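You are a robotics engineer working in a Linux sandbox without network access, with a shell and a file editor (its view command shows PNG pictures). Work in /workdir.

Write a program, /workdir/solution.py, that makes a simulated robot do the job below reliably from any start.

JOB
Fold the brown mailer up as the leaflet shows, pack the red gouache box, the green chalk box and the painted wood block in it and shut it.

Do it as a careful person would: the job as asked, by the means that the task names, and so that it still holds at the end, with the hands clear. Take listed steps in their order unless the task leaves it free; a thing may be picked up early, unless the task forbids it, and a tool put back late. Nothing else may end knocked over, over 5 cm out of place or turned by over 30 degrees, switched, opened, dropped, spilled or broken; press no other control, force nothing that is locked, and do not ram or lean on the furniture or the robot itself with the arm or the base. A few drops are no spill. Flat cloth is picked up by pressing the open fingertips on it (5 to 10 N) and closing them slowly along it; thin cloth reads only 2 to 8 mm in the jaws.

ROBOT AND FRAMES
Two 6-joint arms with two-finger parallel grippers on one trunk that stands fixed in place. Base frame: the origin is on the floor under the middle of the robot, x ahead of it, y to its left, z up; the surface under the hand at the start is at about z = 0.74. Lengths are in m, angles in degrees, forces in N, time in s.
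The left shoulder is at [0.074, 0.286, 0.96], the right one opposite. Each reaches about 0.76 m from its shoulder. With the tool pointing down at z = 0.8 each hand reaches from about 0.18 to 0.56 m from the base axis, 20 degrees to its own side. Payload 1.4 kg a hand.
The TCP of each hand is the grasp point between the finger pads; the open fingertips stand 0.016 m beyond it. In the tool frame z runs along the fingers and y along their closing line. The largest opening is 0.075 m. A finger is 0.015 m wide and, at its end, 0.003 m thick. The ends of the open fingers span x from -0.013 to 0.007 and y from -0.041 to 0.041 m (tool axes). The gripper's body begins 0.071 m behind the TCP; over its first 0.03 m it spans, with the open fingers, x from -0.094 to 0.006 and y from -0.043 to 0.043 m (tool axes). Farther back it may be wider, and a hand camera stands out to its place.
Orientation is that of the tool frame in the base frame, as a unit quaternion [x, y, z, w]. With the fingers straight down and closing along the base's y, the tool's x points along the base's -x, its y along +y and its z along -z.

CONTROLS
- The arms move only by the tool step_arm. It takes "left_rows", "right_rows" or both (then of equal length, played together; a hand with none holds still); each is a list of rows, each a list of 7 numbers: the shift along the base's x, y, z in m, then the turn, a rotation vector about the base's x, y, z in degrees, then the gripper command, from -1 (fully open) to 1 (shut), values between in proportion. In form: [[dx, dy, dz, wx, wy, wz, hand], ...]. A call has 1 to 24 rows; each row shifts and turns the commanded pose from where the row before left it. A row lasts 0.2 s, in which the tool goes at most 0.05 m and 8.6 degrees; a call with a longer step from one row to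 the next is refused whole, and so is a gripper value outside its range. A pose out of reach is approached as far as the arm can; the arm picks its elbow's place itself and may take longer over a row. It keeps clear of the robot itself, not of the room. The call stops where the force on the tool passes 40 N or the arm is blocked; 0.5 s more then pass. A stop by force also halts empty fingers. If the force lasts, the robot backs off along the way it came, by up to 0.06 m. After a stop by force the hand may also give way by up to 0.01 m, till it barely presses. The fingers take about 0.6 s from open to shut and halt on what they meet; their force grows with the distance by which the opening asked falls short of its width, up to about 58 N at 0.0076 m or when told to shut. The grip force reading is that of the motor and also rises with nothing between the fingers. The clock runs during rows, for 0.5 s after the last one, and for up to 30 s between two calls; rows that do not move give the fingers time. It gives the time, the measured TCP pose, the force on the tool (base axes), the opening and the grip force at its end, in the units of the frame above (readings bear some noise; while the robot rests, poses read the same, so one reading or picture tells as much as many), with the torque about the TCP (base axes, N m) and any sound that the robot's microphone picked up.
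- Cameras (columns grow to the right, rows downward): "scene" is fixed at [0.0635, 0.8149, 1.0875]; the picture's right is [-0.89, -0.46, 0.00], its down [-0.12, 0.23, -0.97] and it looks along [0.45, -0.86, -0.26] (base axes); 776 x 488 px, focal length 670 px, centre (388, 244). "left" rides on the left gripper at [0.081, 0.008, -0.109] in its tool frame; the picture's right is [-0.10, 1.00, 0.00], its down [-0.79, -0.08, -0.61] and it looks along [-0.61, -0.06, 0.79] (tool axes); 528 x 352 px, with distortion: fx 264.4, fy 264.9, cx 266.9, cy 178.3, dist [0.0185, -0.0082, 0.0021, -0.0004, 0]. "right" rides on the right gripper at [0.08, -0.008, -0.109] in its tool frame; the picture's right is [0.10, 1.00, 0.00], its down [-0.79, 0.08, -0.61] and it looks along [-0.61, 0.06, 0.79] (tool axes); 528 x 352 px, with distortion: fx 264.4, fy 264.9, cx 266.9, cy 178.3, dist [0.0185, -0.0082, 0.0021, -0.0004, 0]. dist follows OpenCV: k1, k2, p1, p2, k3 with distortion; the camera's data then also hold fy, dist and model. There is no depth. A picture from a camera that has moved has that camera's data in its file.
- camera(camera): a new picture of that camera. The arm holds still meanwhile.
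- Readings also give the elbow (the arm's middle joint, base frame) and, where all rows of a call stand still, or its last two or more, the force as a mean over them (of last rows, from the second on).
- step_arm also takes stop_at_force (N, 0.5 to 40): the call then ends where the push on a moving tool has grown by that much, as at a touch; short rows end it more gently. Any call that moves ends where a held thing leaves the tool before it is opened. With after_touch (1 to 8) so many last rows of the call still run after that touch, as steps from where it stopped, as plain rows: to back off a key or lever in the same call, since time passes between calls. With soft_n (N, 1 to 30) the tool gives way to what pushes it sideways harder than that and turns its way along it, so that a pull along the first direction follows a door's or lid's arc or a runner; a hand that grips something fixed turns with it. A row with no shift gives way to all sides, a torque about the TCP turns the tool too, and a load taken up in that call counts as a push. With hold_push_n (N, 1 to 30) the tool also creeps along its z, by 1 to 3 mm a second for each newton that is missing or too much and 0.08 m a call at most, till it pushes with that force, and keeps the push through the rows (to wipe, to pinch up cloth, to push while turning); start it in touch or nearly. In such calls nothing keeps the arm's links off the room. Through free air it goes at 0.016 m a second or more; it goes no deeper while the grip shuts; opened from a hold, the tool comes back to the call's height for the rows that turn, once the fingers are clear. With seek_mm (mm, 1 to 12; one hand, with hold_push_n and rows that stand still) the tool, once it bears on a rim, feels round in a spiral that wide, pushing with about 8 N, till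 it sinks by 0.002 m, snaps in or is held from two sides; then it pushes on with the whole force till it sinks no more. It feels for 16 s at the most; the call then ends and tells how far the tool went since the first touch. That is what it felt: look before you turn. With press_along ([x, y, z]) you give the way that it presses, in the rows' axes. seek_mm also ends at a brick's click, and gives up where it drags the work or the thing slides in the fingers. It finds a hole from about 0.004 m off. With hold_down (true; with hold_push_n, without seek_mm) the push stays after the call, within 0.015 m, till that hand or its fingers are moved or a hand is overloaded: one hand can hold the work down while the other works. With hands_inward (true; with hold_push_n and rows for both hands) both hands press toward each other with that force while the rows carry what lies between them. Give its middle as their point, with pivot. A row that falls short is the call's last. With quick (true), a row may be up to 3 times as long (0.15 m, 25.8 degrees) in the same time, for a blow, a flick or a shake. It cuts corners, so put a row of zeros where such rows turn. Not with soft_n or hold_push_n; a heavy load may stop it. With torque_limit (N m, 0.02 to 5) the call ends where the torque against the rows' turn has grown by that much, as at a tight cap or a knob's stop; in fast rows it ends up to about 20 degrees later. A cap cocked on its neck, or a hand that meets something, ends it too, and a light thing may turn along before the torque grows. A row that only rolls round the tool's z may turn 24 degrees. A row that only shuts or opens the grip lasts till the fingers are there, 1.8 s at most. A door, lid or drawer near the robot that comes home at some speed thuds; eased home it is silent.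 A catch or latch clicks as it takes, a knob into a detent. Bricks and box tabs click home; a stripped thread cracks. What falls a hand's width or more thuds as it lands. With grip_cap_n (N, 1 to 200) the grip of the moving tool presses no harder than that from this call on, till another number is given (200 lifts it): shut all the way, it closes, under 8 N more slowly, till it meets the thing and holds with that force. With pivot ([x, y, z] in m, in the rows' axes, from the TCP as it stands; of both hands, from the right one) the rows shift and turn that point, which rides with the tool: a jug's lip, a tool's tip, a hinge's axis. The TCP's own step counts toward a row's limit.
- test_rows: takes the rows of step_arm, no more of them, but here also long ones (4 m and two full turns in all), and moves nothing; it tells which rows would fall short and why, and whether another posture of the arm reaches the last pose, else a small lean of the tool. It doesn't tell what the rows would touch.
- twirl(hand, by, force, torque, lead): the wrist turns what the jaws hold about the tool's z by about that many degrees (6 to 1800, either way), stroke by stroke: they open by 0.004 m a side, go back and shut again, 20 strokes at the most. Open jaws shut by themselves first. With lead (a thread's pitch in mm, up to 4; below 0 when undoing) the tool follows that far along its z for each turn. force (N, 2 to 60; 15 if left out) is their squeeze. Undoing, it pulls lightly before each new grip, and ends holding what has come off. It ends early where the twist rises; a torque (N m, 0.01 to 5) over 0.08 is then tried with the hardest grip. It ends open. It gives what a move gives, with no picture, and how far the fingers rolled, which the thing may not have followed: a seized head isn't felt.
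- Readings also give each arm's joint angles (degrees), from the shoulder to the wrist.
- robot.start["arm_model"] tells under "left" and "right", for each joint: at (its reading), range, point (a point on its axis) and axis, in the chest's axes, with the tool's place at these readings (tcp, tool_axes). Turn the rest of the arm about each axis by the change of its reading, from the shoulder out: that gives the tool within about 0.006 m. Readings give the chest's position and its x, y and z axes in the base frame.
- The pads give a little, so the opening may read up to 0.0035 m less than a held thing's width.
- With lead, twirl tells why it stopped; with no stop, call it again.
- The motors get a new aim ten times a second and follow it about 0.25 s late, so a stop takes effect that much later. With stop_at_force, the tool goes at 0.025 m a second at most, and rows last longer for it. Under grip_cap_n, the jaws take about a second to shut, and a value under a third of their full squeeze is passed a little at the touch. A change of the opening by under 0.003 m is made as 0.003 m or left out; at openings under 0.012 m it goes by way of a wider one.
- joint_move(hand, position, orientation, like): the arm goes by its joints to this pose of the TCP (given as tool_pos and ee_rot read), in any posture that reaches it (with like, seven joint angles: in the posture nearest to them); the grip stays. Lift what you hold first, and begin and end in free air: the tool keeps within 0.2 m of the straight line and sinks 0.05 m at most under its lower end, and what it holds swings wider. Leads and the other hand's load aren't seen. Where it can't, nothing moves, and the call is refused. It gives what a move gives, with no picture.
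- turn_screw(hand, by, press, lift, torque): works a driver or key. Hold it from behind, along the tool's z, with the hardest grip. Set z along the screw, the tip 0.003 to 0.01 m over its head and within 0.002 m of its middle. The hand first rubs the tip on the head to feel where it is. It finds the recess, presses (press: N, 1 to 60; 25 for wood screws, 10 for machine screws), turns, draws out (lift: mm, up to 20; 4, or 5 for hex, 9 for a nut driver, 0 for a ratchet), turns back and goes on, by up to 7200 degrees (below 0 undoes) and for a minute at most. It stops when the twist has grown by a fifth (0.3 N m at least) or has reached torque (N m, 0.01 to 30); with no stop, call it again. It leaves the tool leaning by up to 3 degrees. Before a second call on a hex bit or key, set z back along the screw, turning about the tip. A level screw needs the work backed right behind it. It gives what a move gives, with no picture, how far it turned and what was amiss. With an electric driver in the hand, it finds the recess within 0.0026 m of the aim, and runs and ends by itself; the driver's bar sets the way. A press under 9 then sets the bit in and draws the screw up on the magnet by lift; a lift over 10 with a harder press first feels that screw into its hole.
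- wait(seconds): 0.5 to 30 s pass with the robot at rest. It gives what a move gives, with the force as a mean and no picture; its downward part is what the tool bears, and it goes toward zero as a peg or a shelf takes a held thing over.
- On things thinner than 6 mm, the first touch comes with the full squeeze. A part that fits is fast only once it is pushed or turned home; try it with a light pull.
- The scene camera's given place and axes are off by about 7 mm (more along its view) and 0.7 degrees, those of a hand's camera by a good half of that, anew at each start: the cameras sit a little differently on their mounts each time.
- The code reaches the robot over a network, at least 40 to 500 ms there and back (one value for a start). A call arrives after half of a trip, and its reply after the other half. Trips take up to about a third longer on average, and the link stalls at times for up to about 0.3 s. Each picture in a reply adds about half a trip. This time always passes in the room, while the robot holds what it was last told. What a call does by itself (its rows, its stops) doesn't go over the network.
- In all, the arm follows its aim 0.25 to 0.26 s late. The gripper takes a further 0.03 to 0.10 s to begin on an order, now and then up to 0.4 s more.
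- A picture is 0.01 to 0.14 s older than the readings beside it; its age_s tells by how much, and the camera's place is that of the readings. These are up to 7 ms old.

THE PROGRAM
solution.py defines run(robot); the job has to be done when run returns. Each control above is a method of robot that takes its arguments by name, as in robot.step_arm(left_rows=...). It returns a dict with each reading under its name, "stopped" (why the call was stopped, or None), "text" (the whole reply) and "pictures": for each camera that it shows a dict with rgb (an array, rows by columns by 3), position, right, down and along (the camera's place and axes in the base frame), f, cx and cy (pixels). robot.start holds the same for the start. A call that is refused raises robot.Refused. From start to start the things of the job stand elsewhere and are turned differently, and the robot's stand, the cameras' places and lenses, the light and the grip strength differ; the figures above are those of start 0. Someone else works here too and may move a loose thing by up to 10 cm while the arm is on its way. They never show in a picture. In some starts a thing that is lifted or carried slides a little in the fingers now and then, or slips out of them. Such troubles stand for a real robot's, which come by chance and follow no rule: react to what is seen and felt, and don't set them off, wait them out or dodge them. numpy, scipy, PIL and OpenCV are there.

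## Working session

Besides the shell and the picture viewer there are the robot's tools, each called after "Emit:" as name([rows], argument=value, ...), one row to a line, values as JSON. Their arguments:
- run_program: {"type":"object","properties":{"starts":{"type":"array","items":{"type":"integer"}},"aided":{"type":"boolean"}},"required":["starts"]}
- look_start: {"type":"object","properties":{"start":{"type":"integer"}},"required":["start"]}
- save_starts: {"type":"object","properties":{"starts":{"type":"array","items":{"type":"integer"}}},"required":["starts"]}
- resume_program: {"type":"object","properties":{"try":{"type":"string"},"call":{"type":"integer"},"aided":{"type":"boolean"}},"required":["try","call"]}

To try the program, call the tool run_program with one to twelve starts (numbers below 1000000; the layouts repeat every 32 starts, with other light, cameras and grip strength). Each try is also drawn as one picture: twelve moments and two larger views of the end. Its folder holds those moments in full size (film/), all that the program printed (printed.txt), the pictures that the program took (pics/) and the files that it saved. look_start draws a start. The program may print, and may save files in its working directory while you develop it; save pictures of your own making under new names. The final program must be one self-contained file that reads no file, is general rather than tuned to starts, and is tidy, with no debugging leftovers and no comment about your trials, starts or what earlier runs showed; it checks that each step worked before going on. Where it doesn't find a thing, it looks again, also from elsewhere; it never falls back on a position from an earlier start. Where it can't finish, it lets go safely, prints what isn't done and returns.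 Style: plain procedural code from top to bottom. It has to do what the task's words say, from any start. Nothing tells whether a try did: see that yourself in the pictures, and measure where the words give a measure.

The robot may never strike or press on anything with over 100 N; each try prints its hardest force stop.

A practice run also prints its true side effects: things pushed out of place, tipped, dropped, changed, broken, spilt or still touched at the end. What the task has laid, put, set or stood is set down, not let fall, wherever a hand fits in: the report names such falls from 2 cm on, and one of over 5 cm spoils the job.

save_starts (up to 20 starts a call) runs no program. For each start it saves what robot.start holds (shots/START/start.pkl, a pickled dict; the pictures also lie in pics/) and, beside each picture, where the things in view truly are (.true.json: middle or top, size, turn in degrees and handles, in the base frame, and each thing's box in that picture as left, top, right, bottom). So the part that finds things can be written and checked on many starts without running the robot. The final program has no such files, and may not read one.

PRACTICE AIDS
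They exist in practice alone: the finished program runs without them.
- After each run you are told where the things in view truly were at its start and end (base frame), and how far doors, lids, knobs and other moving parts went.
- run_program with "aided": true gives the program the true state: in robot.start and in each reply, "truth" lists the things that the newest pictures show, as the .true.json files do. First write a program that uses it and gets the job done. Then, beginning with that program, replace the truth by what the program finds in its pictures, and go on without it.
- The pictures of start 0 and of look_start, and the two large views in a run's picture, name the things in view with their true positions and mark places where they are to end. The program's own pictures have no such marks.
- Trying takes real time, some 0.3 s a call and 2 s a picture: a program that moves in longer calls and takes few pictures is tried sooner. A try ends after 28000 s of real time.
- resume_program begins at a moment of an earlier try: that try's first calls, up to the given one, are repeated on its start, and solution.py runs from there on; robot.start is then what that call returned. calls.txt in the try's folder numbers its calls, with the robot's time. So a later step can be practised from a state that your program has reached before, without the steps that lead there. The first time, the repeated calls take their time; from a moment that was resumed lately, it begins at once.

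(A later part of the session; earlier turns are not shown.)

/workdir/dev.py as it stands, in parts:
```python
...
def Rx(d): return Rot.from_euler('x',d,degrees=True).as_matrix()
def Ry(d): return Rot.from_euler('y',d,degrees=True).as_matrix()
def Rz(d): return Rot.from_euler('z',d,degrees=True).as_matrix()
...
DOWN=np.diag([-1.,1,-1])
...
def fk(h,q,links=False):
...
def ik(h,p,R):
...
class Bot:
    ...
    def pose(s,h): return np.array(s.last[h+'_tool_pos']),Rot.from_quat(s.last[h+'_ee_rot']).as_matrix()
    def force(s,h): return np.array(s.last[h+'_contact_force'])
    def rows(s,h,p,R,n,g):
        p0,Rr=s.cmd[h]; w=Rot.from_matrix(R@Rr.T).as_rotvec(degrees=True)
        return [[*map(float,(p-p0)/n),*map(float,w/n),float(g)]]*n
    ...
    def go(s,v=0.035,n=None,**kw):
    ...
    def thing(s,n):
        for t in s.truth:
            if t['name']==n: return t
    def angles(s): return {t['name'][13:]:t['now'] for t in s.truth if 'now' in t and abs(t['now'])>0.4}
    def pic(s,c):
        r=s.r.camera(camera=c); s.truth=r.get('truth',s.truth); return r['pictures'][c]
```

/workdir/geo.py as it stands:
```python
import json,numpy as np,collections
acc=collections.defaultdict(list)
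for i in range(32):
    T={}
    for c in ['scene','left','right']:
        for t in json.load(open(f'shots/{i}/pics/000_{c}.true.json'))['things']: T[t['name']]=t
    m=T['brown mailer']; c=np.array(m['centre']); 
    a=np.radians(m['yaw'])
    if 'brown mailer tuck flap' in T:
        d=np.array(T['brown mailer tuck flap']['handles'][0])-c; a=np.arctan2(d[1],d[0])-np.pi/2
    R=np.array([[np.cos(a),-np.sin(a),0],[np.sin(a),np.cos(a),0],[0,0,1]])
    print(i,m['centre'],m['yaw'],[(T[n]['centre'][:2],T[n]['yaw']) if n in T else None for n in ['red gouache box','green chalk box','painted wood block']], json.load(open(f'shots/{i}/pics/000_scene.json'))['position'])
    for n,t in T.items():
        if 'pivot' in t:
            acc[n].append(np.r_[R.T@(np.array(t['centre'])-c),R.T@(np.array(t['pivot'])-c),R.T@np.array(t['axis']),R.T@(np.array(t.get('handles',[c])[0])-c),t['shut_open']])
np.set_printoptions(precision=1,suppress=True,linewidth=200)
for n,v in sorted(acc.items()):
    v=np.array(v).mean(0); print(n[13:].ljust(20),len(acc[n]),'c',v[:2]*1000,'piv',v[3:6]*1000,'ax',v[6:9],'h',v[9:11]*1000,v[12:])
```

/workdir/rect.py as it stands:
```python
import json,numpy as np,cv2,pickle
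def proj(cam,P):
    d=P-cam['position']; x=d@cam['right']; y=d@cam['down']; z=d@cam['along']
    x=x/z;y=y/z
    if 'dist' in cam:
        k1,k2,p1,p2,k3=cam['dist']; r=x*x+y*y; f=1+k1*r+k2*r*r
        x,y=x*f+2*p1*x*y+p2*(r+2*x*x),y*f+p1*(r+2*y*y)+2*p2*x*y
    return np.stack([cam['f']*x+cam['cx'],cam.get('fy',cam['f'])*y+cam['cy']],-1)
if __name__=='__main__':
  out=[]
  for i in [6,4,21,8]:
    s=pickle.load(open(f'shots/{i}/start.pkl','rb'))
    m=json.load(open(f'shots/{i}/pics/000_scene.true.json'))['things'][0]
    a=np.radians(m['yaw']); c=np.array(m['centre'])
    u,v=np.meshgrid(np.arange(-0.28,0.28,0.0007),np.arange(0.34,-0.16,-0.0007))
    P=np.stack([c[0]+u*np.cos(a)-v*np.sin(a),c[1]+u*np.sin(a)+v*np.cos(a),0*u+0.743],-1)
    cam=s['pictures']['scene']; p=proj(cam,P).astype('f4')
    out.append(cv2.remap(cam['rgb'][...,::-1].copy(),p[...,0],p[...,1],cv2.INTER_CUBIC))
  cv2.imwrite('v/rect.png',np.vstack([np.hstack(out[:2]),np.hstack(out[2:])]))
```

```bash
cd /workdir; cat > fit0.py <<'E'
import json,numpy as np,cv2,pickle
from scipy.optimize import least_squares
from scipy.ndimage import map_coordinates as mc
from dev import *
from rect import proj
half=[(0,-125),(118,-125),(141,-108),(141,-61),(139,-58),(163,-57),(163,-52),(234,-51),(234,51),(163,52),(163,57),(139,58),(141,61),(141,108),(118,123.5),(84,125.7),(100,130),(120,143),(135,160),(143,176),(143,208),(80,231),(76,236),(76,282),(71,294),(59,299),(0,299)]
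poly=np.array(half+[(-u,v) for u,v in half[::-1][1:-1]])/1000
def samples(poly,step=0.004):
    P=[];N=[]
    for a,b in zip(poly,np.roll(poly,-1,0)):
        L=np.linalg.norm(b-a); n=int(L/step)
        if L<0.008: continue
        for t in (np.arange(n)+.5)/n: P.append(a+(b-a)*t); N.append([(b-a)[1]/L,-(b-a)[0]/L])
    return np.array(P),np.array(N)
PS,NS=samples(poly)
def moved(cam,x):
    R=Rot.from_rotvec(x[:3]).as_matrix(); c=dict(cam)
    for k in('right','down','along'): c[k]=R@cam[k]
    c['position']=cam['position']+x[3:]; return c
def fit(cam,c,yaw,ret=False):
    im=cv2.GaussianBlur(cam['rgb'].astype('f4'),(0,0),0.7); f=(im[...,0]-im[...,1])/(im.sum(2)+20); lum=im.sum(2)/3
    R=Rz(yaw); P=np.c_[PS,0*PS[:,0]+0.0015]@R.T+[c[0],c[1],0.7415]; N=np.c_[NS,0*NS[:,0]]@R.T
    x=np.zeros(6)
    for rad in [30,25,15,8,5,3,3]:
        cm=moved(cam,x); Q=P.copy(); Q[((cm['position']-P)*N).sum(1)>0,2]=0.74
        p=proj(cm,Q); t=proj(cm,Q+1e-3*np.cross(N,[0,0,1]))-p; n=np.c_[t[:,1],-t[:,0]]; n/=np.linalg.norm(n,axis=1)[:,None]; n*=np.sign(((proj(cm,Q+1e-3*N)-p)*n).sum(1))[:,None]
        s=np.arange(-rad-3,rad+3.1,0.5); G=p[:,None]+s[None,:,None]*n[:,None]
        F=mc(f,[G[...,1],G[...,0]],order=1,cval=np.nan); 
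        d=F[:,4:-8]-F[:,8:-4]; d[~((F[:,:-12]>0.03)&(F[:,12:]<-0.03))]=0; d=np.nan_to_num(d)
        k=d.argmax(1); ok=d.max(1)>0.04; tg=p+s[6:-6][k][:,None]*n
        def res(x): return np.r_[((proj(moved(cam,x),Q[ok])-tg[ok])*n[ok]).sum(1),x[3:]/0.01]
        r=least_squares(res,x,loss='cauchy',f_scale=max(rad/4,.5),x_scale=[.01]*3+[.003]*3); x=r.x
    if ret: return moved(cam,x),ok,tg,Q
    return x,ok.sum(),np.median(abs(r.fun))
def loadcam(p):
    c={k:(np.array(v) if isinstance(v,list) else v) for k,v in json.load(open(p+'.json')).items()}; c['rgb']=cv2.imread(p+'.png')[...,::-1].copy(); return c
if __name__=='__main__':
    np.set_printoptions(precision=1)
    for i in [2,4,6,8,11,15,16,18,21,23]:
        s=pickle.load(open(f'shots/{i}/start.pkl','rb')); m=json.load(open(f'shots/{i}/pics/000_scene.true.json'))['things'][0]
        o=''
        for h in ['scene','left','right']:
            x,n,e=fit(s['pictures'][h],m['centre'],m['yaw']); o+=f' {h[0]} {np.degrees(x[:3])} {x[3:]*1000} {n} {e:.2f}'
        print(i,o)
    for p in ['000_right','005_right','007_right','019_right']:
        x,n,e=fit(loadcam('runs/005_start2/pics/'+p),[0.364,-0.041],-94); print(p,np.degrees(x[:3]),x[3:]*1000,n,e)
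E
python3 fit0.py; ls runs/005_start2/pics
```

```text
2  s [-0.3  0.3  0. ] [-2.1 -9.5 -0.8] 338 0.51 l [ 2.5 -3.9 -2.5] [-14.7  -1.6  -1. ] 262 0.57 r [0.9 2.9 0.2] [  4.3 -17.3  -2.6] 72 0.43
4  s [-0.  -0.7 -0.7] [-2.7 -0.2  0.8] 392 0.50 l [ 1.5 -4.5 -3.1] [-8.5 -0.3 -7.4] 245 0.50 r [-1.  -3.2 -0.5] [-6.8  0.8 -9.4] 234 0.51
6  s [-0.6  0.3  0.5] [-2.9  2.7 -5.5] 408 0.50 l [-3.2  0.2 -3.3] [-8.7 10.5 -1.4] 304 0.52 r [ 0.4 -0.8 -0.1] [  3.1  -4.8 -10.6] 172 0.49
8  s [0.2 0.  0.3] [0.8 1.1 1.8] 406 0.49 l [ 0.5  2.9 -3.5] [7.  6.9 5.9] 304 0.50 r [-0.2  1.6  0.7] [ 7.9 -4.9 -6. ] 236 0.53
11  s [ 0.1 -0.7  0.3] [-2.4  1.1  1.8] 318 0.51 l [-0.4  1.4  1.4] [ 5.6  8.1 -2.4] 233 0.54 r [ 0.5  0.6 -0.5] [ 1.6 -7.   3.4] 186 0.49
15  s [-0.4  0.6 -0.2] [8.1 1.1 2.7] 408 0.49 l [ 3.  -2.9 -3.2] [-0.9 -1.7 -0.4] 332 0.50 r [-1.5 -4.5 -6.4] [ -9.8   9.2 -10.1] 109 0.48
16  s [-0.2  0.4 -0.7] [-6.1 -3.  -1.7] 370 0.46 l [ 1.   1.7 -0.9] [2.2 0.3 4.5] 276 0.49 r [ 1.4  0.3 -4. ] [-9.4  0.4  2.5] 242 0.45
18  s [ 0.8 -0.3  0.1] [ 0.7 -4.5 -4.3] 351 0.51 l [-0.5 -1.9  0.2] [-7.3  5.9 -3.8] 194 0.57 r [-2.3  0.3 -0.4] [ 0.2 -1.5 -9.3] 228 0.50
21  s [0.  0.5 0.1] [-3.8 -2.9 -2.5] 407 0.49 l [ 1.3 -3.  -3.8] [ -2.2  -3.3 -10.8] 296 0.51 r [ 0.7  1.9 -4.7] [ 6.1 -2.6 -4. ] 240 0.54
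23  s [-0.1 -0.  -0.3] [11.9  2.1 -4.9] 376 0.49 l [ 0.9 -1.5 -0. ] [ 4.6  7.9 -1.1] 218 0.46 r [-3.6  0.7  2.8] [ 8.1 -5.7  0.4] 277 0.51
000_right [0.9 2.9 0.2] [  4.3 -17.3  -2.6] 72 0.43035608371815537
005_right [-1.5  2.6  0.1] [  7.  -12.8  -0.9] 162 0.6200574616026345
000_left.json
000_left.png
000_right.json
000_right.png
000_scene.json
000_scene.png
005_right.json
005_right.png
008_right.json
008_right.png
021_right.json
021_right.png
022_scene.json
022_scene.pngTraceback (most recent call last):
  File "/workdir/fit0.py", line 46, in <module>
    x,n,e=fit(loadcam('runs/005_start2/pics/'+p),[0.364,-0.041],-94); print(p,np.degrees(x[:3]),x[3:]*1000,n,e)
              ~~~~~~~^^^^^^^^^^^^^^^^^^^^^^^^^^^
  File "/workdir/fit0.py", line 36, in loadcam
    c={k:(np.array(v) if isinstance(v,list) else v) for k,v in json.load(open(p+'.json')).items()}; c['rgb']=cv2.imread(p+'.png')[...,::-1].copy(); return c
                                                                         ~~~~^^^^^^^^^^^
FileNotFoundError: [Errno 2] No such file or directory: 'runs/005_start2/pics/007_right.json'
```

```bash
cd /workdir; cat > solution.py <<'E'
import sys; sys.path.insert(0,'/workdir')
from dev import *
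def run(robot):
    b=Bot(robot); t0=time.time(); print('wall',t0)
    m=b.thing('brown mailer'); c=np.array(m['centre']); rng=np.random.default_rng(1); D=[]
    for h in ('left','right'): D.append(dict(h=h,cam=robot.start['pictures'][h],q=np.delete(b.last[h+'_joint angles'],2),pose=b.pose(h),cmd=b.cmd[h]))
    for k in range(12):
        T={}
        for h,s in (('left',1),('right',-1)):
            while 1:
                p=c+[rng.uniform(-0.06,0.1),s*rng.uniform(0.11,0.2),rng.uniform(0.09,0.2)]
                R=Rz(rng.uniform(-70,70)-s*30)@Rx(rng.uniform(-30,30))@Ry(rng.uniform(-25,30))@DOWN
                q,mg=ik(h,p,R); cp=p+R@[0.081,0,-0.109]; d=R.T@(c+[0.03,0,0]-cp); d/=np.linalg.norm(d)
                if mg>8 and d@[-0.35,0,0.94]>0.85 and min(s*(x[1]-c[1]) for x in fk(h,q,1)[2]+[cp,p+R@[-0.094,0,-0.06]])>0.08: break
            T[h]=(p,R,1)
        t=time.time(); ts=b.last['time']; b.go(**T); t1=time.time()
        for h in T:
            D.append(dict(h=h,cam=b.pic(h),q=np.delete(b.last[h+'_joint angles'],2),pose=b.pose(h),cmd=b.cmd[h]))
            print(h[0],np.round(ik(h,*b.pose(h))[0]-ik(h,*b.cmd[h])[0],2),np.round(D[-1]['q']-D[-3]['q']),b.force(h))
        print('real %.1f sim %.1f pics %.1f'%(t1-t,b.last['time']-ts,time.time()-t1))
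    pickle.dump((m,robot.start['pictures']['scene'],D),open('cal.pkl','wb'))
    print(time.time()-t0, b.last['time']); print('\n'*3000)
E
(for i in $(seq 20); do sleep 10; top -bn1 | head -12 | tail -6; done > /tmp/top.txt 2>&1 &)
```

```text
(no output)
```

Emit:
run_program(starts=[2,21,15], aided=true)

```text
start 2: the program ran to its end; ended at 34 s after 36 calls; force stops 0; side effects: none; picture: runs/006_start2/film.png
truly, at the start (base frame, m): brown mailer middle [0.364, -0.041, 0.741], turned -94.0 degrees; red gouache box middle [0.329, -0.324, 0.748], turned 178.0 degrees; brown mailer inside top [0.368, -0.041, 0.743], turned -94.0 degrees; green chalk box middle [0.488, -0.299, 0.748], turned 14.0 degrees; painted wood block middle [0.483, 0.386, 0.748], turned -164.0 degrees; brown mailer right wall top middle [0.352, -0.204, 0.741], turned to 0.0 degrees (shut 90.0, open 0.0); brown mailer right outer wall middle [0.355, -0.166, 0.741], turned to -0.0 degrees (shut 90.0, open 0.0); brown mailer left front ear middle [0.282, 0.078, 0.741], turned to -0.0 degrees (shut 90.0, open 0.0); brown mailer right inner wall middle [0.35, -0.241, 0.741], turned to 0.0 degrees (shut 90.0, open 0.0); brown mailer left outer wall middle [0.373, 0.084, 0.741], turned to -0.0 degrees (shut 90.0, open 0.0); brown mailer left wall top middle [0.375, 0.122, 0.741], turned to 0.0 degrees (shut 90.0, open 0.0); brown mailer left inner wall middle [0.378, 0.159, 0.741], turned to 0.0 degrees (shut 90.0, open 0.0); brown mailer right front ear middle [0.267, -0.147, 0.741], turned to -0.0 degrees (shut 90.0, open 0.0); brown mailer right back ear middle [0.445, -0.159, 0.741], turned to 0.0 degrees (shut 90.0, open 0.0); brown mailer front wall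 middle [0.273, -0.034, 0.741], turned to 0.0 degrees (shut 90.0, open 0.0); brown mailer left back ear middle [0.461, 0.065, 0.741], turned to 0.0 degrees (shut 90.0, open 0.0)
truly, at the end (base frame, m): brown mailer middle [0.364, -0.041, 0.741], turned -94.0 degrees; red gouache box middle [0.329, -0.324, 0.748], turned 178.0 degrees; brown mailer inside top [0.368, -0.041, 0.743], turned -94.0 degrees; green chalk box middle [0.488, -0.299, 0.748], turned 14.0 degrees; painted wood block middle [0.483, 0.386, 0.748], turned -164.0 degrees; brown mailer right inner wall middle [0.35, -0.241, 0.741], turned to 0.0 degrees (shut 90.0, open 0.0); brown mailer right wall top middle [0.352, -0.204, 0.741], turned to 0.0 degrees (shut 90.0, open 0.0); brown mailer left front ear middle [0.282, 0.078, 0.741], turned to -0.0 degrees (shut 90.0, open 0.0); brown mailer left outer wall middle [0.373, 0.084, 0.741], turned to -0.0 degrees (shut 90.0, open 0.0); brown mailer left wall top middle [0.375, 0.122, 0.741], turned to 0.0 degrees (shut 90.0, open 0.0); brown mailer right outer wall middle [0.355, -0.166, 0.741], turned to -0.0 degrees (shut 90.0, open 0.0); brown mailer left inner wall middle [0.378, 0.159, 0.741], turned to 0.0 degrees (shut 90.0, open 0.0); brown mailer right front ear middle [0.267, -0.147, 0.741], turned to -0.0 degrees (shut 90.0, open 0.0); brown mailer front wall middle [0.273, -0.034, 0.741], turned to 0.0 degrees (shut 90.0, open 0.0); brown mailer right back ear middle [0.445, -0.159, 0.741], turned to 0.0 degrees (shut 90.0, open 0.0); brown mailer left back ear middle [0.461, 0.065, 0.741], turned to 0.0 degrees (shut 90.0, open 0.0)
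truly, parts that move: brown mailer right wall top turns from 90 (shut) to 0 (open) degrees: 0 at the start, 0 to 0 on the way, 0 at the end; brown mailer right outer wall turns from 90 (shut) to 0 (open) degrees: -0 at the start, -0 to -0 on the way, -0 at the end; brown mailer left front ear turns from 90 (shut) to 0 (open) degrees: -0 at the start, -0 to -0 on the way, -0 at the end; brown mailer right inner wall turns from 90 (shut) to 0 (open) degrees: 0 at the start, 0 to 0 on the way, 0 at the end; brown mailer left outer wall turns from 90 (shut) to 0 (open) degrees: -0 at the start, -0 to -0 on the way, -0 at the end; brown mailer left wall top turns from 90 (shut) to 0 (open) degrees: 0 at the start, 0 to 0 on the way, 0 at the end; brown mailer left inner wall turns from 90 (shut) to 0 (open) degrees: 0 at the start, 0 to 0 on the way, 0 at the end; brown mailer right front ear turns from 90 (shut) to 0 (open) degrees: -0 at the start, -0 to -0 on the way, -0 at the end

start 21: the program ran to its end; ended at 28 s after 36 calls; force stops 0; side effects: none; picture: runs/006_start21/film.png
truly, at the start (base frame, m): brown mailer middle [0.332, 0.041, 0.741], turned -87.0 degrees; red gouache box middle [0.261, -0.343, 0.748], turned 9.0 degrees; brown mailer inside top [0.336, 0.042, 0.743], turned -87.0 degrees; green chalk box middle [0.43, -0.35, 0.748], turned -45.0 degrees; painted wood block middle [0.371, 0.339, 0.748], turned -80.0 degrees; brown mailer front wall middle [0.241, 0.037, 0.741], turned to 0.0 degrees (shut 90.0, open 0.0); brown mailer left front ear middle [0.236, 0.149, 0.741], turned to -0.0 degrees (shut 90.0, open 0.0); brown mailer left outer wall middle [0.325, 0.167, 0.741], turned to -0.0 degrees (shut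 90.0, open 0.0); brown mailer right inner wall middle [0.342, -0.159, 0.741], turned to 0.0 degrees (shut 90.0, open 0.0); brown mailer right wall top middle [0.34, -0.122, 0.741], turned to 0.0 degrees (shut 90.0, open 0.0); brown mailer right front ear middle [0.248, -0.076, 0.741], turned to -0.0 degrees (shut 90.0, open 0.0); brown mailer left wall top middle [0.323, 0.204, 0.741], turned to 0.0 degrees (shut 90.0, open 0.0); brown mailer back wall middle [0.423, 0.046, 0.741], turned to -0.0 degrees (shut 90.0, open 0.0); brown mailer right outer wall middle [0.338, -0.084, 0.741], turned to -0.0 degrees (shut 90.0, open 0.0); brown mailer left back ear middle [0.415, 0.158, 0.741], turned to 0.0 degrees (shut 90.0, open 0.0); brown mailer left inner wall middle [0.321, 0.242, 0.741], turned to 0.0 degrees (shut 90.0, open 0.0)
truly, at the end (base frame, m): brown mailer middle [0.332, 0.041, 0.741], turned -87.0 degrees; red gouache box middle [0.261, -0.343, 0.748], turned 9.0 degrees; brown mailer inside top [0.336, 0.042, 0.743], turned -87.0 degrees; green chalk box middle [0.43, -0.35, 0.748], turned -45.0 degrees; painted wood block middle [0.371, 0.339, 0.748], turned -80.0 degrees; brown mailer left back ear middle [0.415, 0.158, 0.741], turned to 0.0 degrees (shut 90.0, open 0.0); brown mailer left wall top middle [0.323, 0.204, 0.741], turned to 0.0 degrees (shut 90.0, open 0.0); brown mailer left outer wall middle [0.325, 0.167, 0.741], turned to -0.0 degrees (shut 90.0, open 0.0); brown mailer left inner wall middle [0.321, 0.242, 0.741], turned to 0.0 degrees (shut 90.0, open 0.0); brown mailer right inner wall middle [0.342, -0.159, 0.741], turned to 0.0 degrees (shut 90.0, open 0.0); brown mailer right wall top middle [0.34, -0.122, 0.741], turned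 to 0.0 degrees (shut 90.0, open 0.0); brown mailer right outer wall middle [0.338, -0.084, 0.741], turned to -0.0 degrees (shut 90.0, open 0.0); brown mailer left lid wing middle [0.506, 0.156, 0.741], turned to 0.0 degrees (shut 90.0, open 0.0); brown mailer right back ear middle [0.427, -0.066, 0.741], turned to 0.0 degrees (shut 90.0, open 0.0); brown mailer back wall middle [0.423, 0.046, 0.741], turned to -0.0 degrees (shut 90.0, open 0.0); brown mailer right front ear middle [0.248, -0.076, 0.741], turned to -0.0 degrees (shut 90.0, open 0.0)
truly, parts that move: brown mailer front wall turns from 90 (shut) to 0 (open) degrees: 0 at the start, 0 to 0 on the way, 0 at the end; brown mailer left front ear turns from 90 (shut) to 0 (open) degrees: -0 at the start, -0 to -0 on the way, -0 at the end; brown mailer left outer wall turns from 90 (shut) to 0 (open) degrees: -0 at the start, -0 to -0 on the way, -0 at the end; brown mailer right inner wall turns from 90 (shut) to 0 (open) degrees: 0 at the start, 0 to 0 on the way, 0 at the end; brown mailer right wall top turns from 90 (shut) to 0 (open) degrees: 0 at the start, 0 to 0 on the way, 0 at the end; brown mailer right front ear turns from 90 (shut) to 0 (open) degrees: -0 at the start, -0 to -0 on the way, -0 at the end; brown mailer left wall top turns from 90 (shut) to 0 (open) degrees: 0 at the start, 0 to 0 on the way, 0 at the end; brown mailer back wall turns from 90 (shut) to 0 (open) degrees: -0 at the start, -0 to -0 on the way, -0 at the end

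start 15: the program ran to its end; ended at 32 s after 36 calls; force stops 0; side effects: none; picture: runs/006_start15/film.png
truly, at the start (base frame, m): brown mailer middle [0.4, -0.052, 0.741], turned -86.0 degrees; red gouache box middle [0.382, -0.353, 0.748], turned -162.0 degrees; brown mailer inside top [0.404, -0.051, 0.743], turned -86.0 degrees; green chalk box middle [0.55, -0.374, 0.748], turned -155.0 degrees; painted wood block middle [0.47, 0.342, 0.748], turned 14.0 degrees; brown mailer left front ear middle [0.303, 0.055, 0.741], turned to -0.0 degrees (shut 90.0, open 0.0); brown mailer left outer wall middle [0.391, 0.074, 0.741], turned to -0.0 degrees (shut 90.0, open 0.0); brown mailer left wall top middle [0.389, 0.111, 0.741], turned to 0.0 degrees (shut 90.0, open 0.0); brown mailer left inner wall middle [0.386, 0.149, 0.741], turned to 0.0 degrees (shut 90.0, open 0.0); brown mailer front wall middle [0.309, -0.058, 0.741], turned to 0.0 degrees (shut 90.0, open 0.0); brown mailer left back ear middle [0.482, 0.067, 0.741], turned to 0.0 degrees (shut 90.0, open 0.0); brown mailer right front ear middle [0.318, -0.17, 0.741], turned to -0.0 degrees (shut 90.0, open 0.0); brown mailer back wall middle [0.491, -0.045, 0.741], turned to -0.0 degrees (shut 90.0, open 0.0); brown mailer right outer wall middle [0.408, -0.177, 0.741], turned to -0.0 degrees (shut 90.0, open 0.0); brown mailer left lid wing middle [0.573, 0.065, 0.741], turned to 0.0 degrees (shut 90.0, open 0.0); brown mailer right wall top middle [0.411, -0.215, 0.741], turned to 0.0 degrees (shut 90.0, open 0.0)
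truly, at the end (base frame, m): brown mailer middle [0.4, -0.052, 0.741], turned -86.0 degrees; red gouache box middle [0.382, -0.353, 0.748], turned -162.0 degrees; brown mailer inside top [0.404, -0.051, 0.743], turned -86.0 degrees; green chalk box middle [0.55, -0.374, 0.748], turned -155.0 degrees; painted wood block middle [0.47, 0.342, 0.748], turned 14.0 degrees; brown mailer left wall top middle [0.389, 0.111, 0.741], turned to 0.0 degrees (shut 90.0, open 0.0); brown mailer left outer wall middle [0.391, 0.074, 0.741], turned to -0.0 degrees (shut 90.0, open 0.0); brown mailer left inner wall middle [0.386, 0.149, 0.741], turned to 0.0 degrees (shut 90.0, open 0.0); brown mailer right inner wall middle [0.413, -0.252, 0.741], turned to 0.0 degrees (shut 90.0, open 0.0); brown mailer right wall top middle [0.411, -0.215, 0.741], turned to 0.0 degrees (shut 90.0, open 0.0); brown mailer left front ear middle [0.303, 0.055, 0.741], turned to -0.0 degrees (shut 90.0, open 0.0); brown mailer right front ear middle [0.318, -0.17, 0.741], turned to -0.0 degrees (shut 90.0, open 0.0); brown mailer right outer wall middle [0.408, -0.177, 0.741], turned to -0.0 degrees (shut 90.0, open 0.0); brown mailer left back ear middle [0.482, 0.067, 0.741], turned to 0.0 degrees (shut 90.0, open 0.0); brown mailer front wall middle [0.309, -0.058, 0.741], turned to 0.0 degrees (shut 90.0, open 0.0); brown mailer right back ear middle [0.497, -0.158, 0.741], turned to 0.0 degrees (shut 90.0, open 0.0)
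truly, parts that move: brown mailer left front ear turns from 90 (shut) to 0 (open) degrees: -0 at the start, -0 to -0 on the way, -0 at the end; brown mailer left outer wall turns from 90 (shut) to 0 (open) degrees: -0 at the start, -0 to -0 on the way, -0 at the end; brown mailer left wall top turns from 90 (shut) to 0 (open) degrees: 0 at the start, 0 to 0 on the way, 0 at the end; brown mailer left inner wall turns from 90 (shut) to 0 (open) degrees: 0 at the start, 0 to 0 on the way, 0 at the end; brown mailer front wall turns from 90 (shut) to 0 (open) degrees: 0 at the start, 0 to 0 on the way, 0 at the end; brown mailer left back ear turns from 90 (shut) to 0 (open) degrees: 0 at the start, 0 to 0 on the way, 0 at the end; brown mailer right front ear turns from 90 (shut) to 0 (open) degrees: -0 at the start, -0 to -0 on the way, -0 at the end; brown mailer back wall turns from 90 (shut) to 0 (open) degrees: -0 at the start, -0 to -0 on the way, -0 at the end
```

```bash
cd /workdir; ./last; grep wall runs/*/printed.txt | grep -v brown; tail -12 /tmp/top.txt; uptime
```

```text
/workdir/runs/006_start21
wall 1798451983.2922516
l [ 0.02 -1.42 -0.34  1.42  1.98  3.36] [-34.   6.  22. -20. -20. -68.] [ 0.3 -0.2  0.6]
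r [ 0.35 -1.47 -0.12  2.06  1.86 -1.53] [ -5.  10.  26. -27. -19.  22.] [-0.1 -0.1  1.8]
real 7.9 sim 1.8 pics 2.8
l [ 0.29  0.75  0.75 -1.52  1.17 -2.12] [-6.  0. -1.  9. -2. 30.] [-0.4  0.2 -0.8]
r [ 0.19 -2.1   1.72 -2.79  1.58  0.75] [ -7.  26. -42.  14.  -4.  -1.] [-3.7 -0.4 -0.5]
real 6.0 sim 1.9 pics 2.6
l [-0.64  1.38 -0.85  1.93 -1.19  1.15] [ 14. -12.   8. -30.  19. -54.] [2.8 0.  0.4]
r [-0.62  1.62 -0.8   1.38 -1.39  1.06] [ 21. -23.  36. -14.  14. -71.] [2.5 0.9 0. ]
real 13.9 sim 3.4 pics 3.0
l [ 0.33 -1.42  1.5  -2.06  1.36 -1.43] [ -0.   7. -16.  12.  -4.  12.] [-2.2 -0.2 -0.9]
r [ 0.21 -1.83  1.96 -2.34 -0.33 -2.3 ] [ -6.  15. -25.   1.   0.  32.] [-3.6 -1.1  0.7]
real 7.1 sim 1.9 pics 2.2
l [ 0.19 -0.89 -0.74 -1.46  0.36 -0.96] [-1.  1. -0.  9.  0.  3.] [-1.2 -0.3 -0.2]
r [ 0.5   1.75 -0.86  1.76  1.5   2.26] [ -1. -19.  31. -18.  -0. -44.] [ 1.5  2.2 -1.3]
real 6.9 sim 2.1 pics 2.2
l [ 0.2  -1.2   0.75  0.74  1.62 -2.44] [-11.  26. -20.   6. -20.  50.] [-3.  -0.7 -0.4]
r [ 0.43  1.54  1.01 -1.42 -1.17 -2.2 ] [-4. -8. -1. 13.  2. 48.] [ 1.   0.9 -1.4]
real 7.8 sim 2.5 pics 2.9
l [-0.48  1.77 -0.98  3.8  -1.81 -1.9 ] [ -0. -27.  46. -44.   3.  20.] [ 3.1  0.8 -0.3]
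r [-0.41 -1.17  1.19 -1.5   1.66 -0.86] [  6.  13. -11.   5.  -9.   2.] [-2.5 -1.6 -0.5]
real 4.1 sim 1.5 pics 2.3
l [-0.78  1.1  -0.91 -1.42 -1.39  0.68] [ 10. -18.  15.  -1.  12. -16.] [ 1.1  0.4 -0.2]
r [-0.27  1.57 -1.03  2.19 -0.53  2.31] [  9. -22.  28. -30.   7. -56.] [2.6 1.9 0.3]
real 8.6 sim 2.7 pics 2.5
l [ 0.24 -1.25  1.34 -2.31  0.69  2.12] [ -2.  29. -38.  24. -10. -89.] [-3.2 -0.3 -0.1]
r [ 0.42 -1.04  0.91 -2.   -1.23 -1.61] [ -2.  27. -37.  37.  12.  48.] [-2.6 -1.  -0.1]
real 10.8 sim 2.9 pics 2.9
l [ 0.17  0.52  0.91 -1.48  1.15 -2.56] [ -2.   3. -15.  18.  -2.  91.] [-1.3  0.5 -0.8]
r [ 0.52  1.95 -0.89  1.49  1.43  1.86] [ -0. -13.  25. -19.  -8. -55.] [ 3.   1.9 -0.7]
real 9.8 sim 3.3 pics 2.0
l [-0.58  0.94 -0.42  2.54 -2.16  1.02] [ 14. -36.  49. -33.  23. -10.] [ 1.4 -0.5  0. ]
r [-0.35  1.74 -0.89  1.34 -2.13 -2.45] [  9.  -8.   8. -16.  18.  42.] [ 2.6  0.7 -0.5]
real 4.8 sim 1.9 pics 3.0
l [ 0.02 -1.4   1.59 -3.41  1.68  0.46] [-12.  34. -42.  25. -13.  -1.] [-2.8  1.6 -1.3]
r [ 0.19 -1.19  1.26 -2.81  2.64  1.42] [-27.  10. -20.  19. -35.  -7.] [-2.8 -0.6 -0.9]
real 4.8 sim 1.7 pics 2.3
123.36124205589294 27.6
runs/006_start15/printed.txt:wall 1798451988.9326882
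runs/006_start2/printed.txt:wall 1798451982.824071
runs/006_start21/printed.txt:wall 1798451983.2922516
  PID USER      PR  NI    VIRT    RES    SHR S  %CPU  %MEM     TIME+ COMMAND
    1 root      10 -10   68676  15388  10132 S   4.9   0.4   0:04.83 process_a+
    2 root      20   0       0      0      0 S   0.0   0.0   0:00.00 kthreadd
    3 root      20   0       0      0      0 S   0.0   0.0   0:00.00 pool_work+
    4 root       0 -20       0      0      0 I   0.0   0.0   0:00.00 kworker/R+
    5 root       0 -20       0      0      0 I   0.0   0.0   0:00.00 kworker/R+
  PID USER      PR  NI    VIRT    RES    SHR S  %CPU  %MEM     TIME+ COMMAND
    1 root      10 -10   68496  15160  10132 S   0.0   0.4   0:04.88 process_a+
    2 root      20   0       0      0      0 S   0.0   0.0   0:00.00 kthreadd
    3 root      20   0       0      0      0 S   0.0   0.0   0:00.00 pool_work+
    4 root       0 -20       0      0      0 I   0.0   0.0   0:00.00 kworker/R+
    5 root       0 -20       0      0      0 I   0.0   0.0   0:00.00 kworker/R+
 10:02:24 up 25 min,  0 users,  load average: 0.00, 0.02, 0.00
```

```bash
cd /workdir
cat > cal1.py <<'E'
from fit0 import *
import glob,os
np.set_printoptions(precision=2)
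def grav(h,q):
    # gravity torque per joint from rough link masses
    def U(q):
        p,R,L,R5=fk(h,q,1); pts=[(L[0]+L[1])/2,(L[1]+L[2])/2,(L[2]+L[3])/2,L[3]+R[:,2]*0.03,p-0.1*R[:,2]-0.04*R[:,0]]
        return 9.81*sum(m*x[2] for m,x in zip([1.47,0.98,0.47,0.4,0.7],pts))
    return np.array([-(U(q+np.eye(6)[j]*.01)-U(q))/np.radians(.01) for j in range(6)])
if not os.path.exists('cal_obs.pkl'):
    O={}
    for st in [2,21,15]:
        m,sc,D=pickle.load(open(f'runs/006_start{st}/cal.pkl','rb'))
        for h in ('left','right'):
            L=[]
            for d in D:
                if d['h']!=h: continue
                cm,ok,tg,Q=fit(d['cam'],m['centre'],m['yaw'],True)
                N=np.c_[NS,0*NS[:,0]]@Rz(m['yaw']).T; p=proj(cm,Q); t=proj(cm,Q+1e-3*np.cross(N,[0,0,1]))-p; n=np.c_[t[:,1],-t[:,0]]; n/=np.linalg.norm(n,axis=1)[:,None]
                cam={k:v for k,v in d['cam'].items() if k!='rgb'}; cm.pop('rgb')
                L.append(dict(cam=cam,cm=cm,Q=Q[ok],tg=tg[ok],n=n[ok],q=ik(h,*d['pose'])[0],pose=d['pose'],lag=ik(h,*d['cmd'])[0]-ik(h,*d['pose'])[0]))
            O[st,h]=L
    pickle.dump(O,open('cal_obs.pkl','wb'))
O=pickle.load(open('cal_obs.pkl','rb'))
for (st,h),L in O.items():
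    for o in L:
        p,R=o['pose']; c=o['cam']; o['Rc']=R.T@np.c_[c['right'],c['down'],c['along']]; o['pc']=R.T@(c['position']-p); o['g']=grav(h,o['q'])
    print(st,h,[len(o['Q']) for o in L],'own',np.round(np.mean([np.abs(((proj(o['cm'],o['Q'])-o['tg'])*o['n']).sum(1)).mean() for o in L]),2))
    for name,use in [('off',[0,0]),('+grav',[1,0]),('+lash',[0,1]),('both',[1,1])]:
        def cams(x):
            for o in L:
                p,R=fk(h,o['q']+x[:6]+use[0]*x[12:18]*o['g']+use[1]*x[18:24]*np.tanh(o['lag']/0.3)); Rc=R@Rot.from_rotvec(x[6:9],degrees=True).as_matrix()@o['Rc']
                yield dict(o['cam'],position=p+R@(o['pc']+x[9:12]/1000),right=Rc[:,0],down=Rc[:,1],along=Rc[:,2]),o,p
        def res(x): return np.r_[np.concatenate([((proj(c,o['Q'])-o['tg'])*o['n']).sum(1) for c,o,p in cams(x)]),x[:6]/3,x[6:9]/.5*3,x[9:12]/3*3,x[12:18]*3,x[18:]*3]
        r=least_squares(res,np.zeros(24),loss='soft_l1'); x=r.x
        print('  ',name,'%.2f'%np.abs(r.fun).mean(),x[:6],x[6:9],x[9:12],x[12:18] if use[0] else '',x[18:] if use[1] else '')
    print('   tcp err',np.mean([p-o['pose'][0] for c,o,p in cams(x)],0)*1000,np.std([p-o['pose'][0] for c,o,p in cams(x)],0)*1000)
E
python3 cal1.py
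```

```text
2 left [262, 248, 243, 237, 247, 199, 190, 205, 228, 216, 208, 174, 225] own 0.76
   off 1.25 [ 1.78 -0.11  0.76 -1.93  3.52 -0.48] [-0.55 -0.37  0.24] [ 10.32  -0.15 -10.3 ]  
   +grav 1.16 [ 1.58 -2.77  1.67 -1.55  3.21 -0.58] [-0.71  0.03  0.26] [ 8.34 -0.7  -2.56] [ 0.    0.12 -0.08  1.26  1.92  0.07] 
   +lash 1.12 [ 1.78  0.26  0.28 -1.62  3.67 -0.65] [-0.39 -0.5   0.06] [ 11.29  -0.55 -10.88]  [-0.21 -0.06 -0.01 -0.14 -0.04 -0.15]
   both 1.05 [ 1.7  -1.74  0.29 -1.5   3.44 -0.71] [-0.44 -0.13  0.03] [ 9.34 -0.43 -4.83] [-0.    0.07  0.12  0.84  1.95 -0.01] [-0.16 -0.09 -0.06 -0.14  0.01 -0.12]
   tcp err [ 1.12 -1.09  0.68] [1.1  1.41 2.88]
2 right [72, 71, 29, 142, 73, 143, 126, 66, 101, 78, 63, 131, 21] own 0.58
   off 1.67 [-1.87  0.99 -1.11  3.3  -0.21 -0.91] [-0.73 -0.14 -0.21] [-2.55  2.19  4.56]  
   +grav 1.29 [-1.33  3.48 -1.54  5.02 -0.41 -0.88] [-0.43 -0.46  0.  ] [ 0.93 -0.41  7.39] [-0.   -0.14 -0.44  1.72 -0.08 -0.01] 
   +lash 1.26 [-1.88  1.31 -1.98  4.13 -0.36 -0.81] [ 0.01  0.06 -0.03] [-1.89  5.85  2.9 ]  [-0.3  -0.18 -0.26 -0.64 -0.13  0.01]
   both 1.06 [-1.12  3.85 -1.58  3.7  -0.21 -0.26] [-0.05 -0.52 -0.05] [2.66 1.25 1.07] [ 0.   -0.17 -0.21  0.93 -3.18 -0.06] [-0.33 -0.13 -0.32 -0.5  -0.3   0.19]
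   tcp err [-2.48 -5.35 -1.39] [1.31 1.72 1.96]
21 left [296, 283, 264, 255, 245, 277, 186, 170, 183, 267, 212, 194, 170] own 0.79
   off 1.55 [ 0.94 -0.25  1.63 -2.74  1.58 -3.1 ] [-0.52 -0.46  0.03] [ 0.13 -4.1  -0.36]  
   +grav 1.47 [ 0.9  -2.15  2.48 -1.73  1.6  -3.15] [-0.33 -0.24  0.05] [-0.56 -2.81  6.99] [-0.    0.09 -0.23  1.39  1.04  0.32] 
   +lash 1.26 [ 1.08  0.05  1.14 -2.39  1.83 -3.  ] [-0.34 -0.59 -0.02] [ 0.98 -3.81  0.47]  [-0.01 -0.05  0.03 -0.17  0.1  -0.52]
   both 1.17 [ 1.09 -1.98  1.33 -1.95  1.87 -2.95] [-0.12 -0.34  0.02] [-0.33 -2.04  6.  ] [0.   0.1  0.02 0.87 0.81 0.09] [ 0.04 -0.06  0.04 -0.16  0.12 -0.53]
   tcp err [ 1.05  0.94 -1.05] [1.82 1.31 2.5 ]
21 right [240, 154, 237, 250, 184, 271, 214, 270, 277, 199, 248, 275, 267] own 0.81
   off 1.68 [-1.84  0.88  0.56  0.53 -0.77  3.42] [-0.79  0.23 -0.29] [-5.23 -2.66 -1.19]  
   +grav 1.35 [-1.31  2.36  2.95  1.61 -0.59  3.72] [-0.51 -0.5  -0.11] [-0.77 -3.48  0.82] [ 0.   -0.1  -0.81  1.56 -0.47  0.44] 
   +lash 1.34 [-1.45  0.9   0.46  0.44 -0.67  3.56] [-0.63  0.27 -0.  ] [-4.45 -3.33 -2.02]  [-0.23 -0.05 -0.05 -0.33 -0.04 -0.21]
   both 1.15 [-1.3   2.1   0.26  0.54 -0.54  3.64] [-0.64 -0.18 -0.03] [-2.82 -4.25 -2.03] [-0.   -0.1  -0.02  0.35 -1.46  0.31] [-0.24  0.06  0.04 -0.18 -0.09 -0.17]
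   tcp err [-2.2  -4.5  -6.51] [2.8  2.37 1.45]
15 left [332, 288, 246, 258, 277, 194, 182, 163, 281, 201, 182, 165, 231] own 0.8
   off 1.79 [ 1.08  0.79  0.1  -1.28  2.85 -2.14] [-1.07  0.04  0.12] [  1.9   -4.14 -11.51]  
   +grav 1.31 [ 1.47 -0.12  0.58  0.    3.55 -1.85] [-0.63  0.15  0.02] [ 2.61 -1.57 -2.23] [ 0.    0.01 -0.29  1.93 -0.73  0.14] 
   +lash 1.36 [ 1.06  1.45 -0.67 -0.87  3.23 -2.13] [-0.55 -0.18  0.1 ] [  3.34  -3.28 -12.12]  [-0.38 -0.31 -0.16 -0.27 -0.11 -0.22]
   both 1.08 [ 1.29  0.44 -0.17 -0.3   3.7  -1.96] [-0.45  0.05  0.09] [ 2.14 -2.1  -5.35] [ 0.    0.   -0.12  1.21 -2.06  0.03] [-0.21 -0.16 -0.08 -0.21 -0.26 -0.3 ]
   tcp err [ 3.46  0.12 -2.54] [1.81 1.47 2.87]
15 right [109, 161, 207, 171, 242, 165, 232, 255, 160, 231, 248, 250, 231] own 0.72
   off 1.75 [ 0.4  -1.36  3.28 -4.87 -0.07  5.31] [-0.45 -1.47  0.8 ] [  7.18  -0.34 -11.24]  
   +grav 1.29 [-0.27 -4.77  4.86 -5.8  -0.56  5.48] [-0.71 -0.6   0.09] [  0.66  -2.15 -10.15] [0.   0.25 0.03 0.22 1.45 0.17] 
   +lash 1.53 [-0.36 -2.21  4.64 -5.93 -0.33  5.27] [-0.83 -0.86  0.08] [  2.3   -0.76 -10.79]  [-0.18  0.08 -0.2  -0.02 -0.16 -0.11]
   both 1.21 [-0.28 -4.64  5.18 -6.19 -0.6   5.44] [-0.6  -0.49  0.13] [  0.24  -1.8  -11.65] [-0.    0.24  0.02  0.03  0.64  0.37] [-0.17 -0.03  0.01  0.02 -0.12 -0.18]
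   tcp err [-2.35  2.59 -7.07] [2.9  1.34 1.94]
```

```bash
cd /workdir; cat >> dev.py <<'E'
def jac(h,q,tip=0.0):
    p,R=fk(h,q); p=p+tip*R[:,2]; J=np.zeros((6,6))
    for j in range(6):
        p2,R2=fk(h,q+np.eye(6)[j]*1e-3); J[:3,j]=(p2+tip*R2[:,2]-p)/np.radians(1e-3); J[3:,j]=Rot.from_matrix(R2@R.T).as_rotvec()/np.radians(1e-3)
    return J
E
cat > k1.py <<'E'
from dev import *
import re
A=[];B=[];LL={}
for st in [2,21,15]:
    m,sc,D=pickle.load(open(f'runs/006_start{st}/cal.pkl','rb'))
    F=[np.array(l.split('[')[-1].strip(' ]\n').split(),float) for l in open(f'runs/006_start{st}/printed.txt') if l[:3] in('l [','r [')]
    for i,(d,f) in enumerate(zip(D[2:],F)):
        h=d['h']; q=ik(h,*d['pose'])[0]; lag=q-ik(h,*d['cmd'])[0]
        A.append((np.linalg.inv(jac(h,q).T)*np.radians(lag))[:3]); B.append(f)
        dq=q-ik(h,*D[i]['pose'])[0]; LL.setdefault((st,h),[]).append((dq,lag))
A=np.vstack(A);B=np.hstack(B);K=np.linalg.lstsq(A,B,rcond=None)[0];print(K,np.std(A@K-B),np.std(B))
np.set_printoptions(precision=2)
for k,v in LL.items():
    v=np.array(v); print(k,'+',np.array([-np.median(v[v[:,0,j]>2,1,j]) for j in range(6)]),'-',np.array([np.median(v[v[:,0,j]<-2,1,j]) for j in range(6)]),'sd',np.array([np.std(abs(v[abs(v[:,0,j])>2,1,j])) for j in range(6)]))
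E
python3 k1.py
```

```text
[15.9049 18.1011  5.7989  3.076   0.3726  1.3365] 0.7527777468262813 1.6593248142432022
(2, 'left') + [0.13 1.31 0.77 0.98 1.97 1.67] - [0.3  1.62 0.7  2.03 1.34 2.04] sd [0.15 0.19 0.42 0.83 0.42 0.64]
(2, 'right') + [0.28 1.2  0.83 1.62 1.39 1.8 ] - [0.43 1.64 1.12 1.73 1.28 1.99] sd [0.18 0.33 0.21 0.54 0.49 0.57]
(21, 'left') + [0.64 1.32 0.85 1.52 1.6  2.01] - [0.18 1.24 1.34 2.24 1.62 1.15] sd [0.26 0.32 0.4  0.87 0.42 0.79]
(21, 'right') + [0.38 1.33 0.87 2.   1.31 2.2 ] - [0.21 1.68 1.26 1.62 1.66 1.86] sd [0.13 0.31 0.46 0.51 0.56 0.45]
(15, 'left') + [0.19 1.38 1.15 0.85 1.76 1.73] - [0.48 1.72 0.83 2.93 1.41 1.41] sd [0.15 0.24 0.57 1.1  0.3  0.45]
(15, 'right') + [0.24 1.52 0.77 1.85 1.32 2.13] - [0.38 1.64 1.89 1.67 1.38 2.15] sd [0.16 0.21 0.57 0.52 0.37 0.51]
```

```bash
cd /workdir; cat >> dev.py <<'E'
KP=np.array([80,80,80,10,10,10.]); TIP=0.016
LAG=np.array([0.3,1.45,1.0,1.7,1.5,1.8])
OFF21={'left':np.array([0.94,-0.25,1.63,-2.74,1.58,-3.1]),'right':np.array([-1.84,0.88,0.56,0.53,-0.77,3.42])}
class Rob(Bot):
    """tip-space moves with friction feed-forward"""
    def __init__(s,robot,off=None,state=None):
        Bot.__init__(s,robot); s.off=off or {h:np.zeros(6) for h in s.cmd}
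        s.des={h:s.tip(h) for h in s.cmd}; s.qd={h:s.q(h) for h in s.cmd}; s.dir={h:np.zeros(6) for h in s.cmd}; s.bias={h:np.zeros(6) for h in s.cmd}; s.F={h:np.zeros(3) for h in s.cmd}
        if state: s.__dict__.update(pickle.load(open(state,'rb')))
        s.calls=getattr(s,'calls',0)
    def save(s,name): pickle.dump({k:getattr(s,k) for k in('cmd','g','off','des','qd','dir','bias','F','calls')},open('/workdir/states/'+name,'wb')); print('saved',name,'call',s.calls)
    def send(s,rows,**kw): s.calls+=1; return Bot.send(s,rows,**kw)
    def pic(s,c): s.calls+=1; return Bot.pic(s,c)
    def q(s,h): return ik(h,*s.pose(h))[0]
    def tip(s,h): p,R=fk(h,s.q(h)+s.off[h]); return p+TIP*R[:,2],R
    def line(s,h,p=None,R=None,g=None,F=None,n=None,v=0.035,frm=None):
        p0,Ra,g0,F0=frm or (*s.des[h],s.g[h],s.F[h])
        p=p0 if p is None else np.array(p,float); R=Ra if R is None else R; g=g0 if g is None else g; F=F0 if F is None else np.array(F,float)
        w=Rot.from_matrix(R@Ra.T).as_rotvec()
        n=n or max(1,int(np.ceil(max(np.linalg.norm(p-p0)/v,np.degrees(np.linalg.norm(w))/7))))
        return [(p0+(p-p0)*t,Rot.from_rotvec(w*t).as_matrix()@Ra,g,F0+(F-F0)*t) for t in np.arange(1,n+1)/n]
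    def poly(s,h,*segs):
        W=[]
        for sg in segs: W+=s.line(h,frm=W[-1] if W else None,**sg)
        return W
    def play(s,kw={},**paths):
        C={}
        for h,W in paths.items():
            C[h]=[s.cmd[h]+(s.g[h],)]
            for p,R,g,F in W:
                q,m=ik(h,p-TIP*R[:,2],R)
                if m<0: print('LIMIT',h,p,q,m)
                J=jac(h,q,TIP); q=q-s.off[h]
                s.dir[h]=np.clip(s.dir[h]+(q-s.qd[h])/0.25,-1,1); s.qd[h]=q
                C[h].append(fk(h,q+LAG*s.dir[h]+s.bias[h]+np.degrees(J[:3].T@F/KP))+(g,))
            s.des[h]=(p,R); s.F[h]=F
        n=max(len(c) for c in C.values()); rows={h:[] for h in C}
        for i in range(1,n):
            st={}
            for h,c in C.items():
                a,b=c[min(i-1,len(c)-1)],c[min(i,len(c)-1)]; st[h]=np.r_[b[0]-a[0],Rot.from_matrix(b[1]@a[1].T).as_rotvec(degrees=True)],b[2]
            k=max(1,*[int(np.ceil(max(np.linalg.norm(x[:3])/0.049,np.linalg.norm(x[3:])/8.5))) for x,g in st.values()])
            for h,(x,g) in st.items(): rows[h]+=[[*map(float,x/k),float(g)]]*k
        for i in range(0,len(rows[h]),24): r=s.send({h:x[i:i+24] for h,x in rows.items()},**kw)
        return r
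    def show(s,h,tag=''):
        p,R=s.tip(h); pc,Rc=s.des[h]
        print(tag,h[0],'t%.1f'%s.last['time'],'uvz',np.round(s.loc(p),1),'e',np.round((p-pc)*1000@s.M,1),np.round(Rot.from_matrix(R@Rc.T).as_rotvec(degrees=True)@s.M,1),'F',np.round(s.force(h)@s.M,1),'gap',s.last[h+'_finger_gap'],s.angles(),s.mail())
    def frame(s):
        m=s.thing('brown mailer'); s.c=np.array([*m['centre'][:2],0.74]); s.M=Rz(m['yaw'])
    def mail(s):
        m=s.thing('brown mailer'); return m and (*np.round(s.loc(np.array(m['centre']))).astype(int).tolist(),m['yaw'],m['tilt'])
    def W(s,u,v,z): return s.c+s.M@[u,v,z]/1000
    def loc(s,p): return (p-s.c)@s.M*1000
E
mkdir -p states; cat > solution.py <<'E'
import sys; sys.path.insert(0,'/workdir')
from dev import *
def run(robot):
    b=Rob(robot,OFF21); t0=time.time(); b.frame(); W=b.W; M=b.M; L='left';R='right'
    B=M@Rz(90)   # base-like frame: x = v, y = -u
    RL=B@Rx(-30)@DOWN; RR=B@Rx(25)@DOWN
    b.play(left=b.poly(L,dict(p=W(-155,-85,60),R=RL,g=1),dict(p=W(-155,-85,15),n=3)),right=b.poly(R,dict(p=W(20,-10,60),R=RR,g=1),dict(p=W(20,-10,15),n=3))); b.show(L); b.show(R)
    b.play(left=b.poly(L,dict(p=W(-155,-85,0),n=2),dict(F=[0,0,-2])),right=b.poly(R,dict(p=W(20,-10,3),n=2),dict(F=[0,0,-12],n=2))); b.show(L); b.show(R)
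    b.save('s21a')
    b.play(left=b.poly(L,dict(p=W(-141,-85,0),n=3),dict(F=M@[5,0,-1],n=2))); b.show(L,'push')
    b.pic('left')
    for a in [10,25,50,90]:
        r=np.radians(a); b.play(left=b.line(L,W(-87.4-50*np.cos(r),-85,50*np.sin(r)),F=M@[4*(a<30),0,0],n=3)); b.show(L,a)
    b.pic('left'); b.pic('scene')
    b.play(left=b.line(L,W(-130,-85,60),n=3)); b.show(L,'rel')
    print(time.time()-t0, b.last['time']); print('\n'*3000)
E
```

```text
(no output)
```

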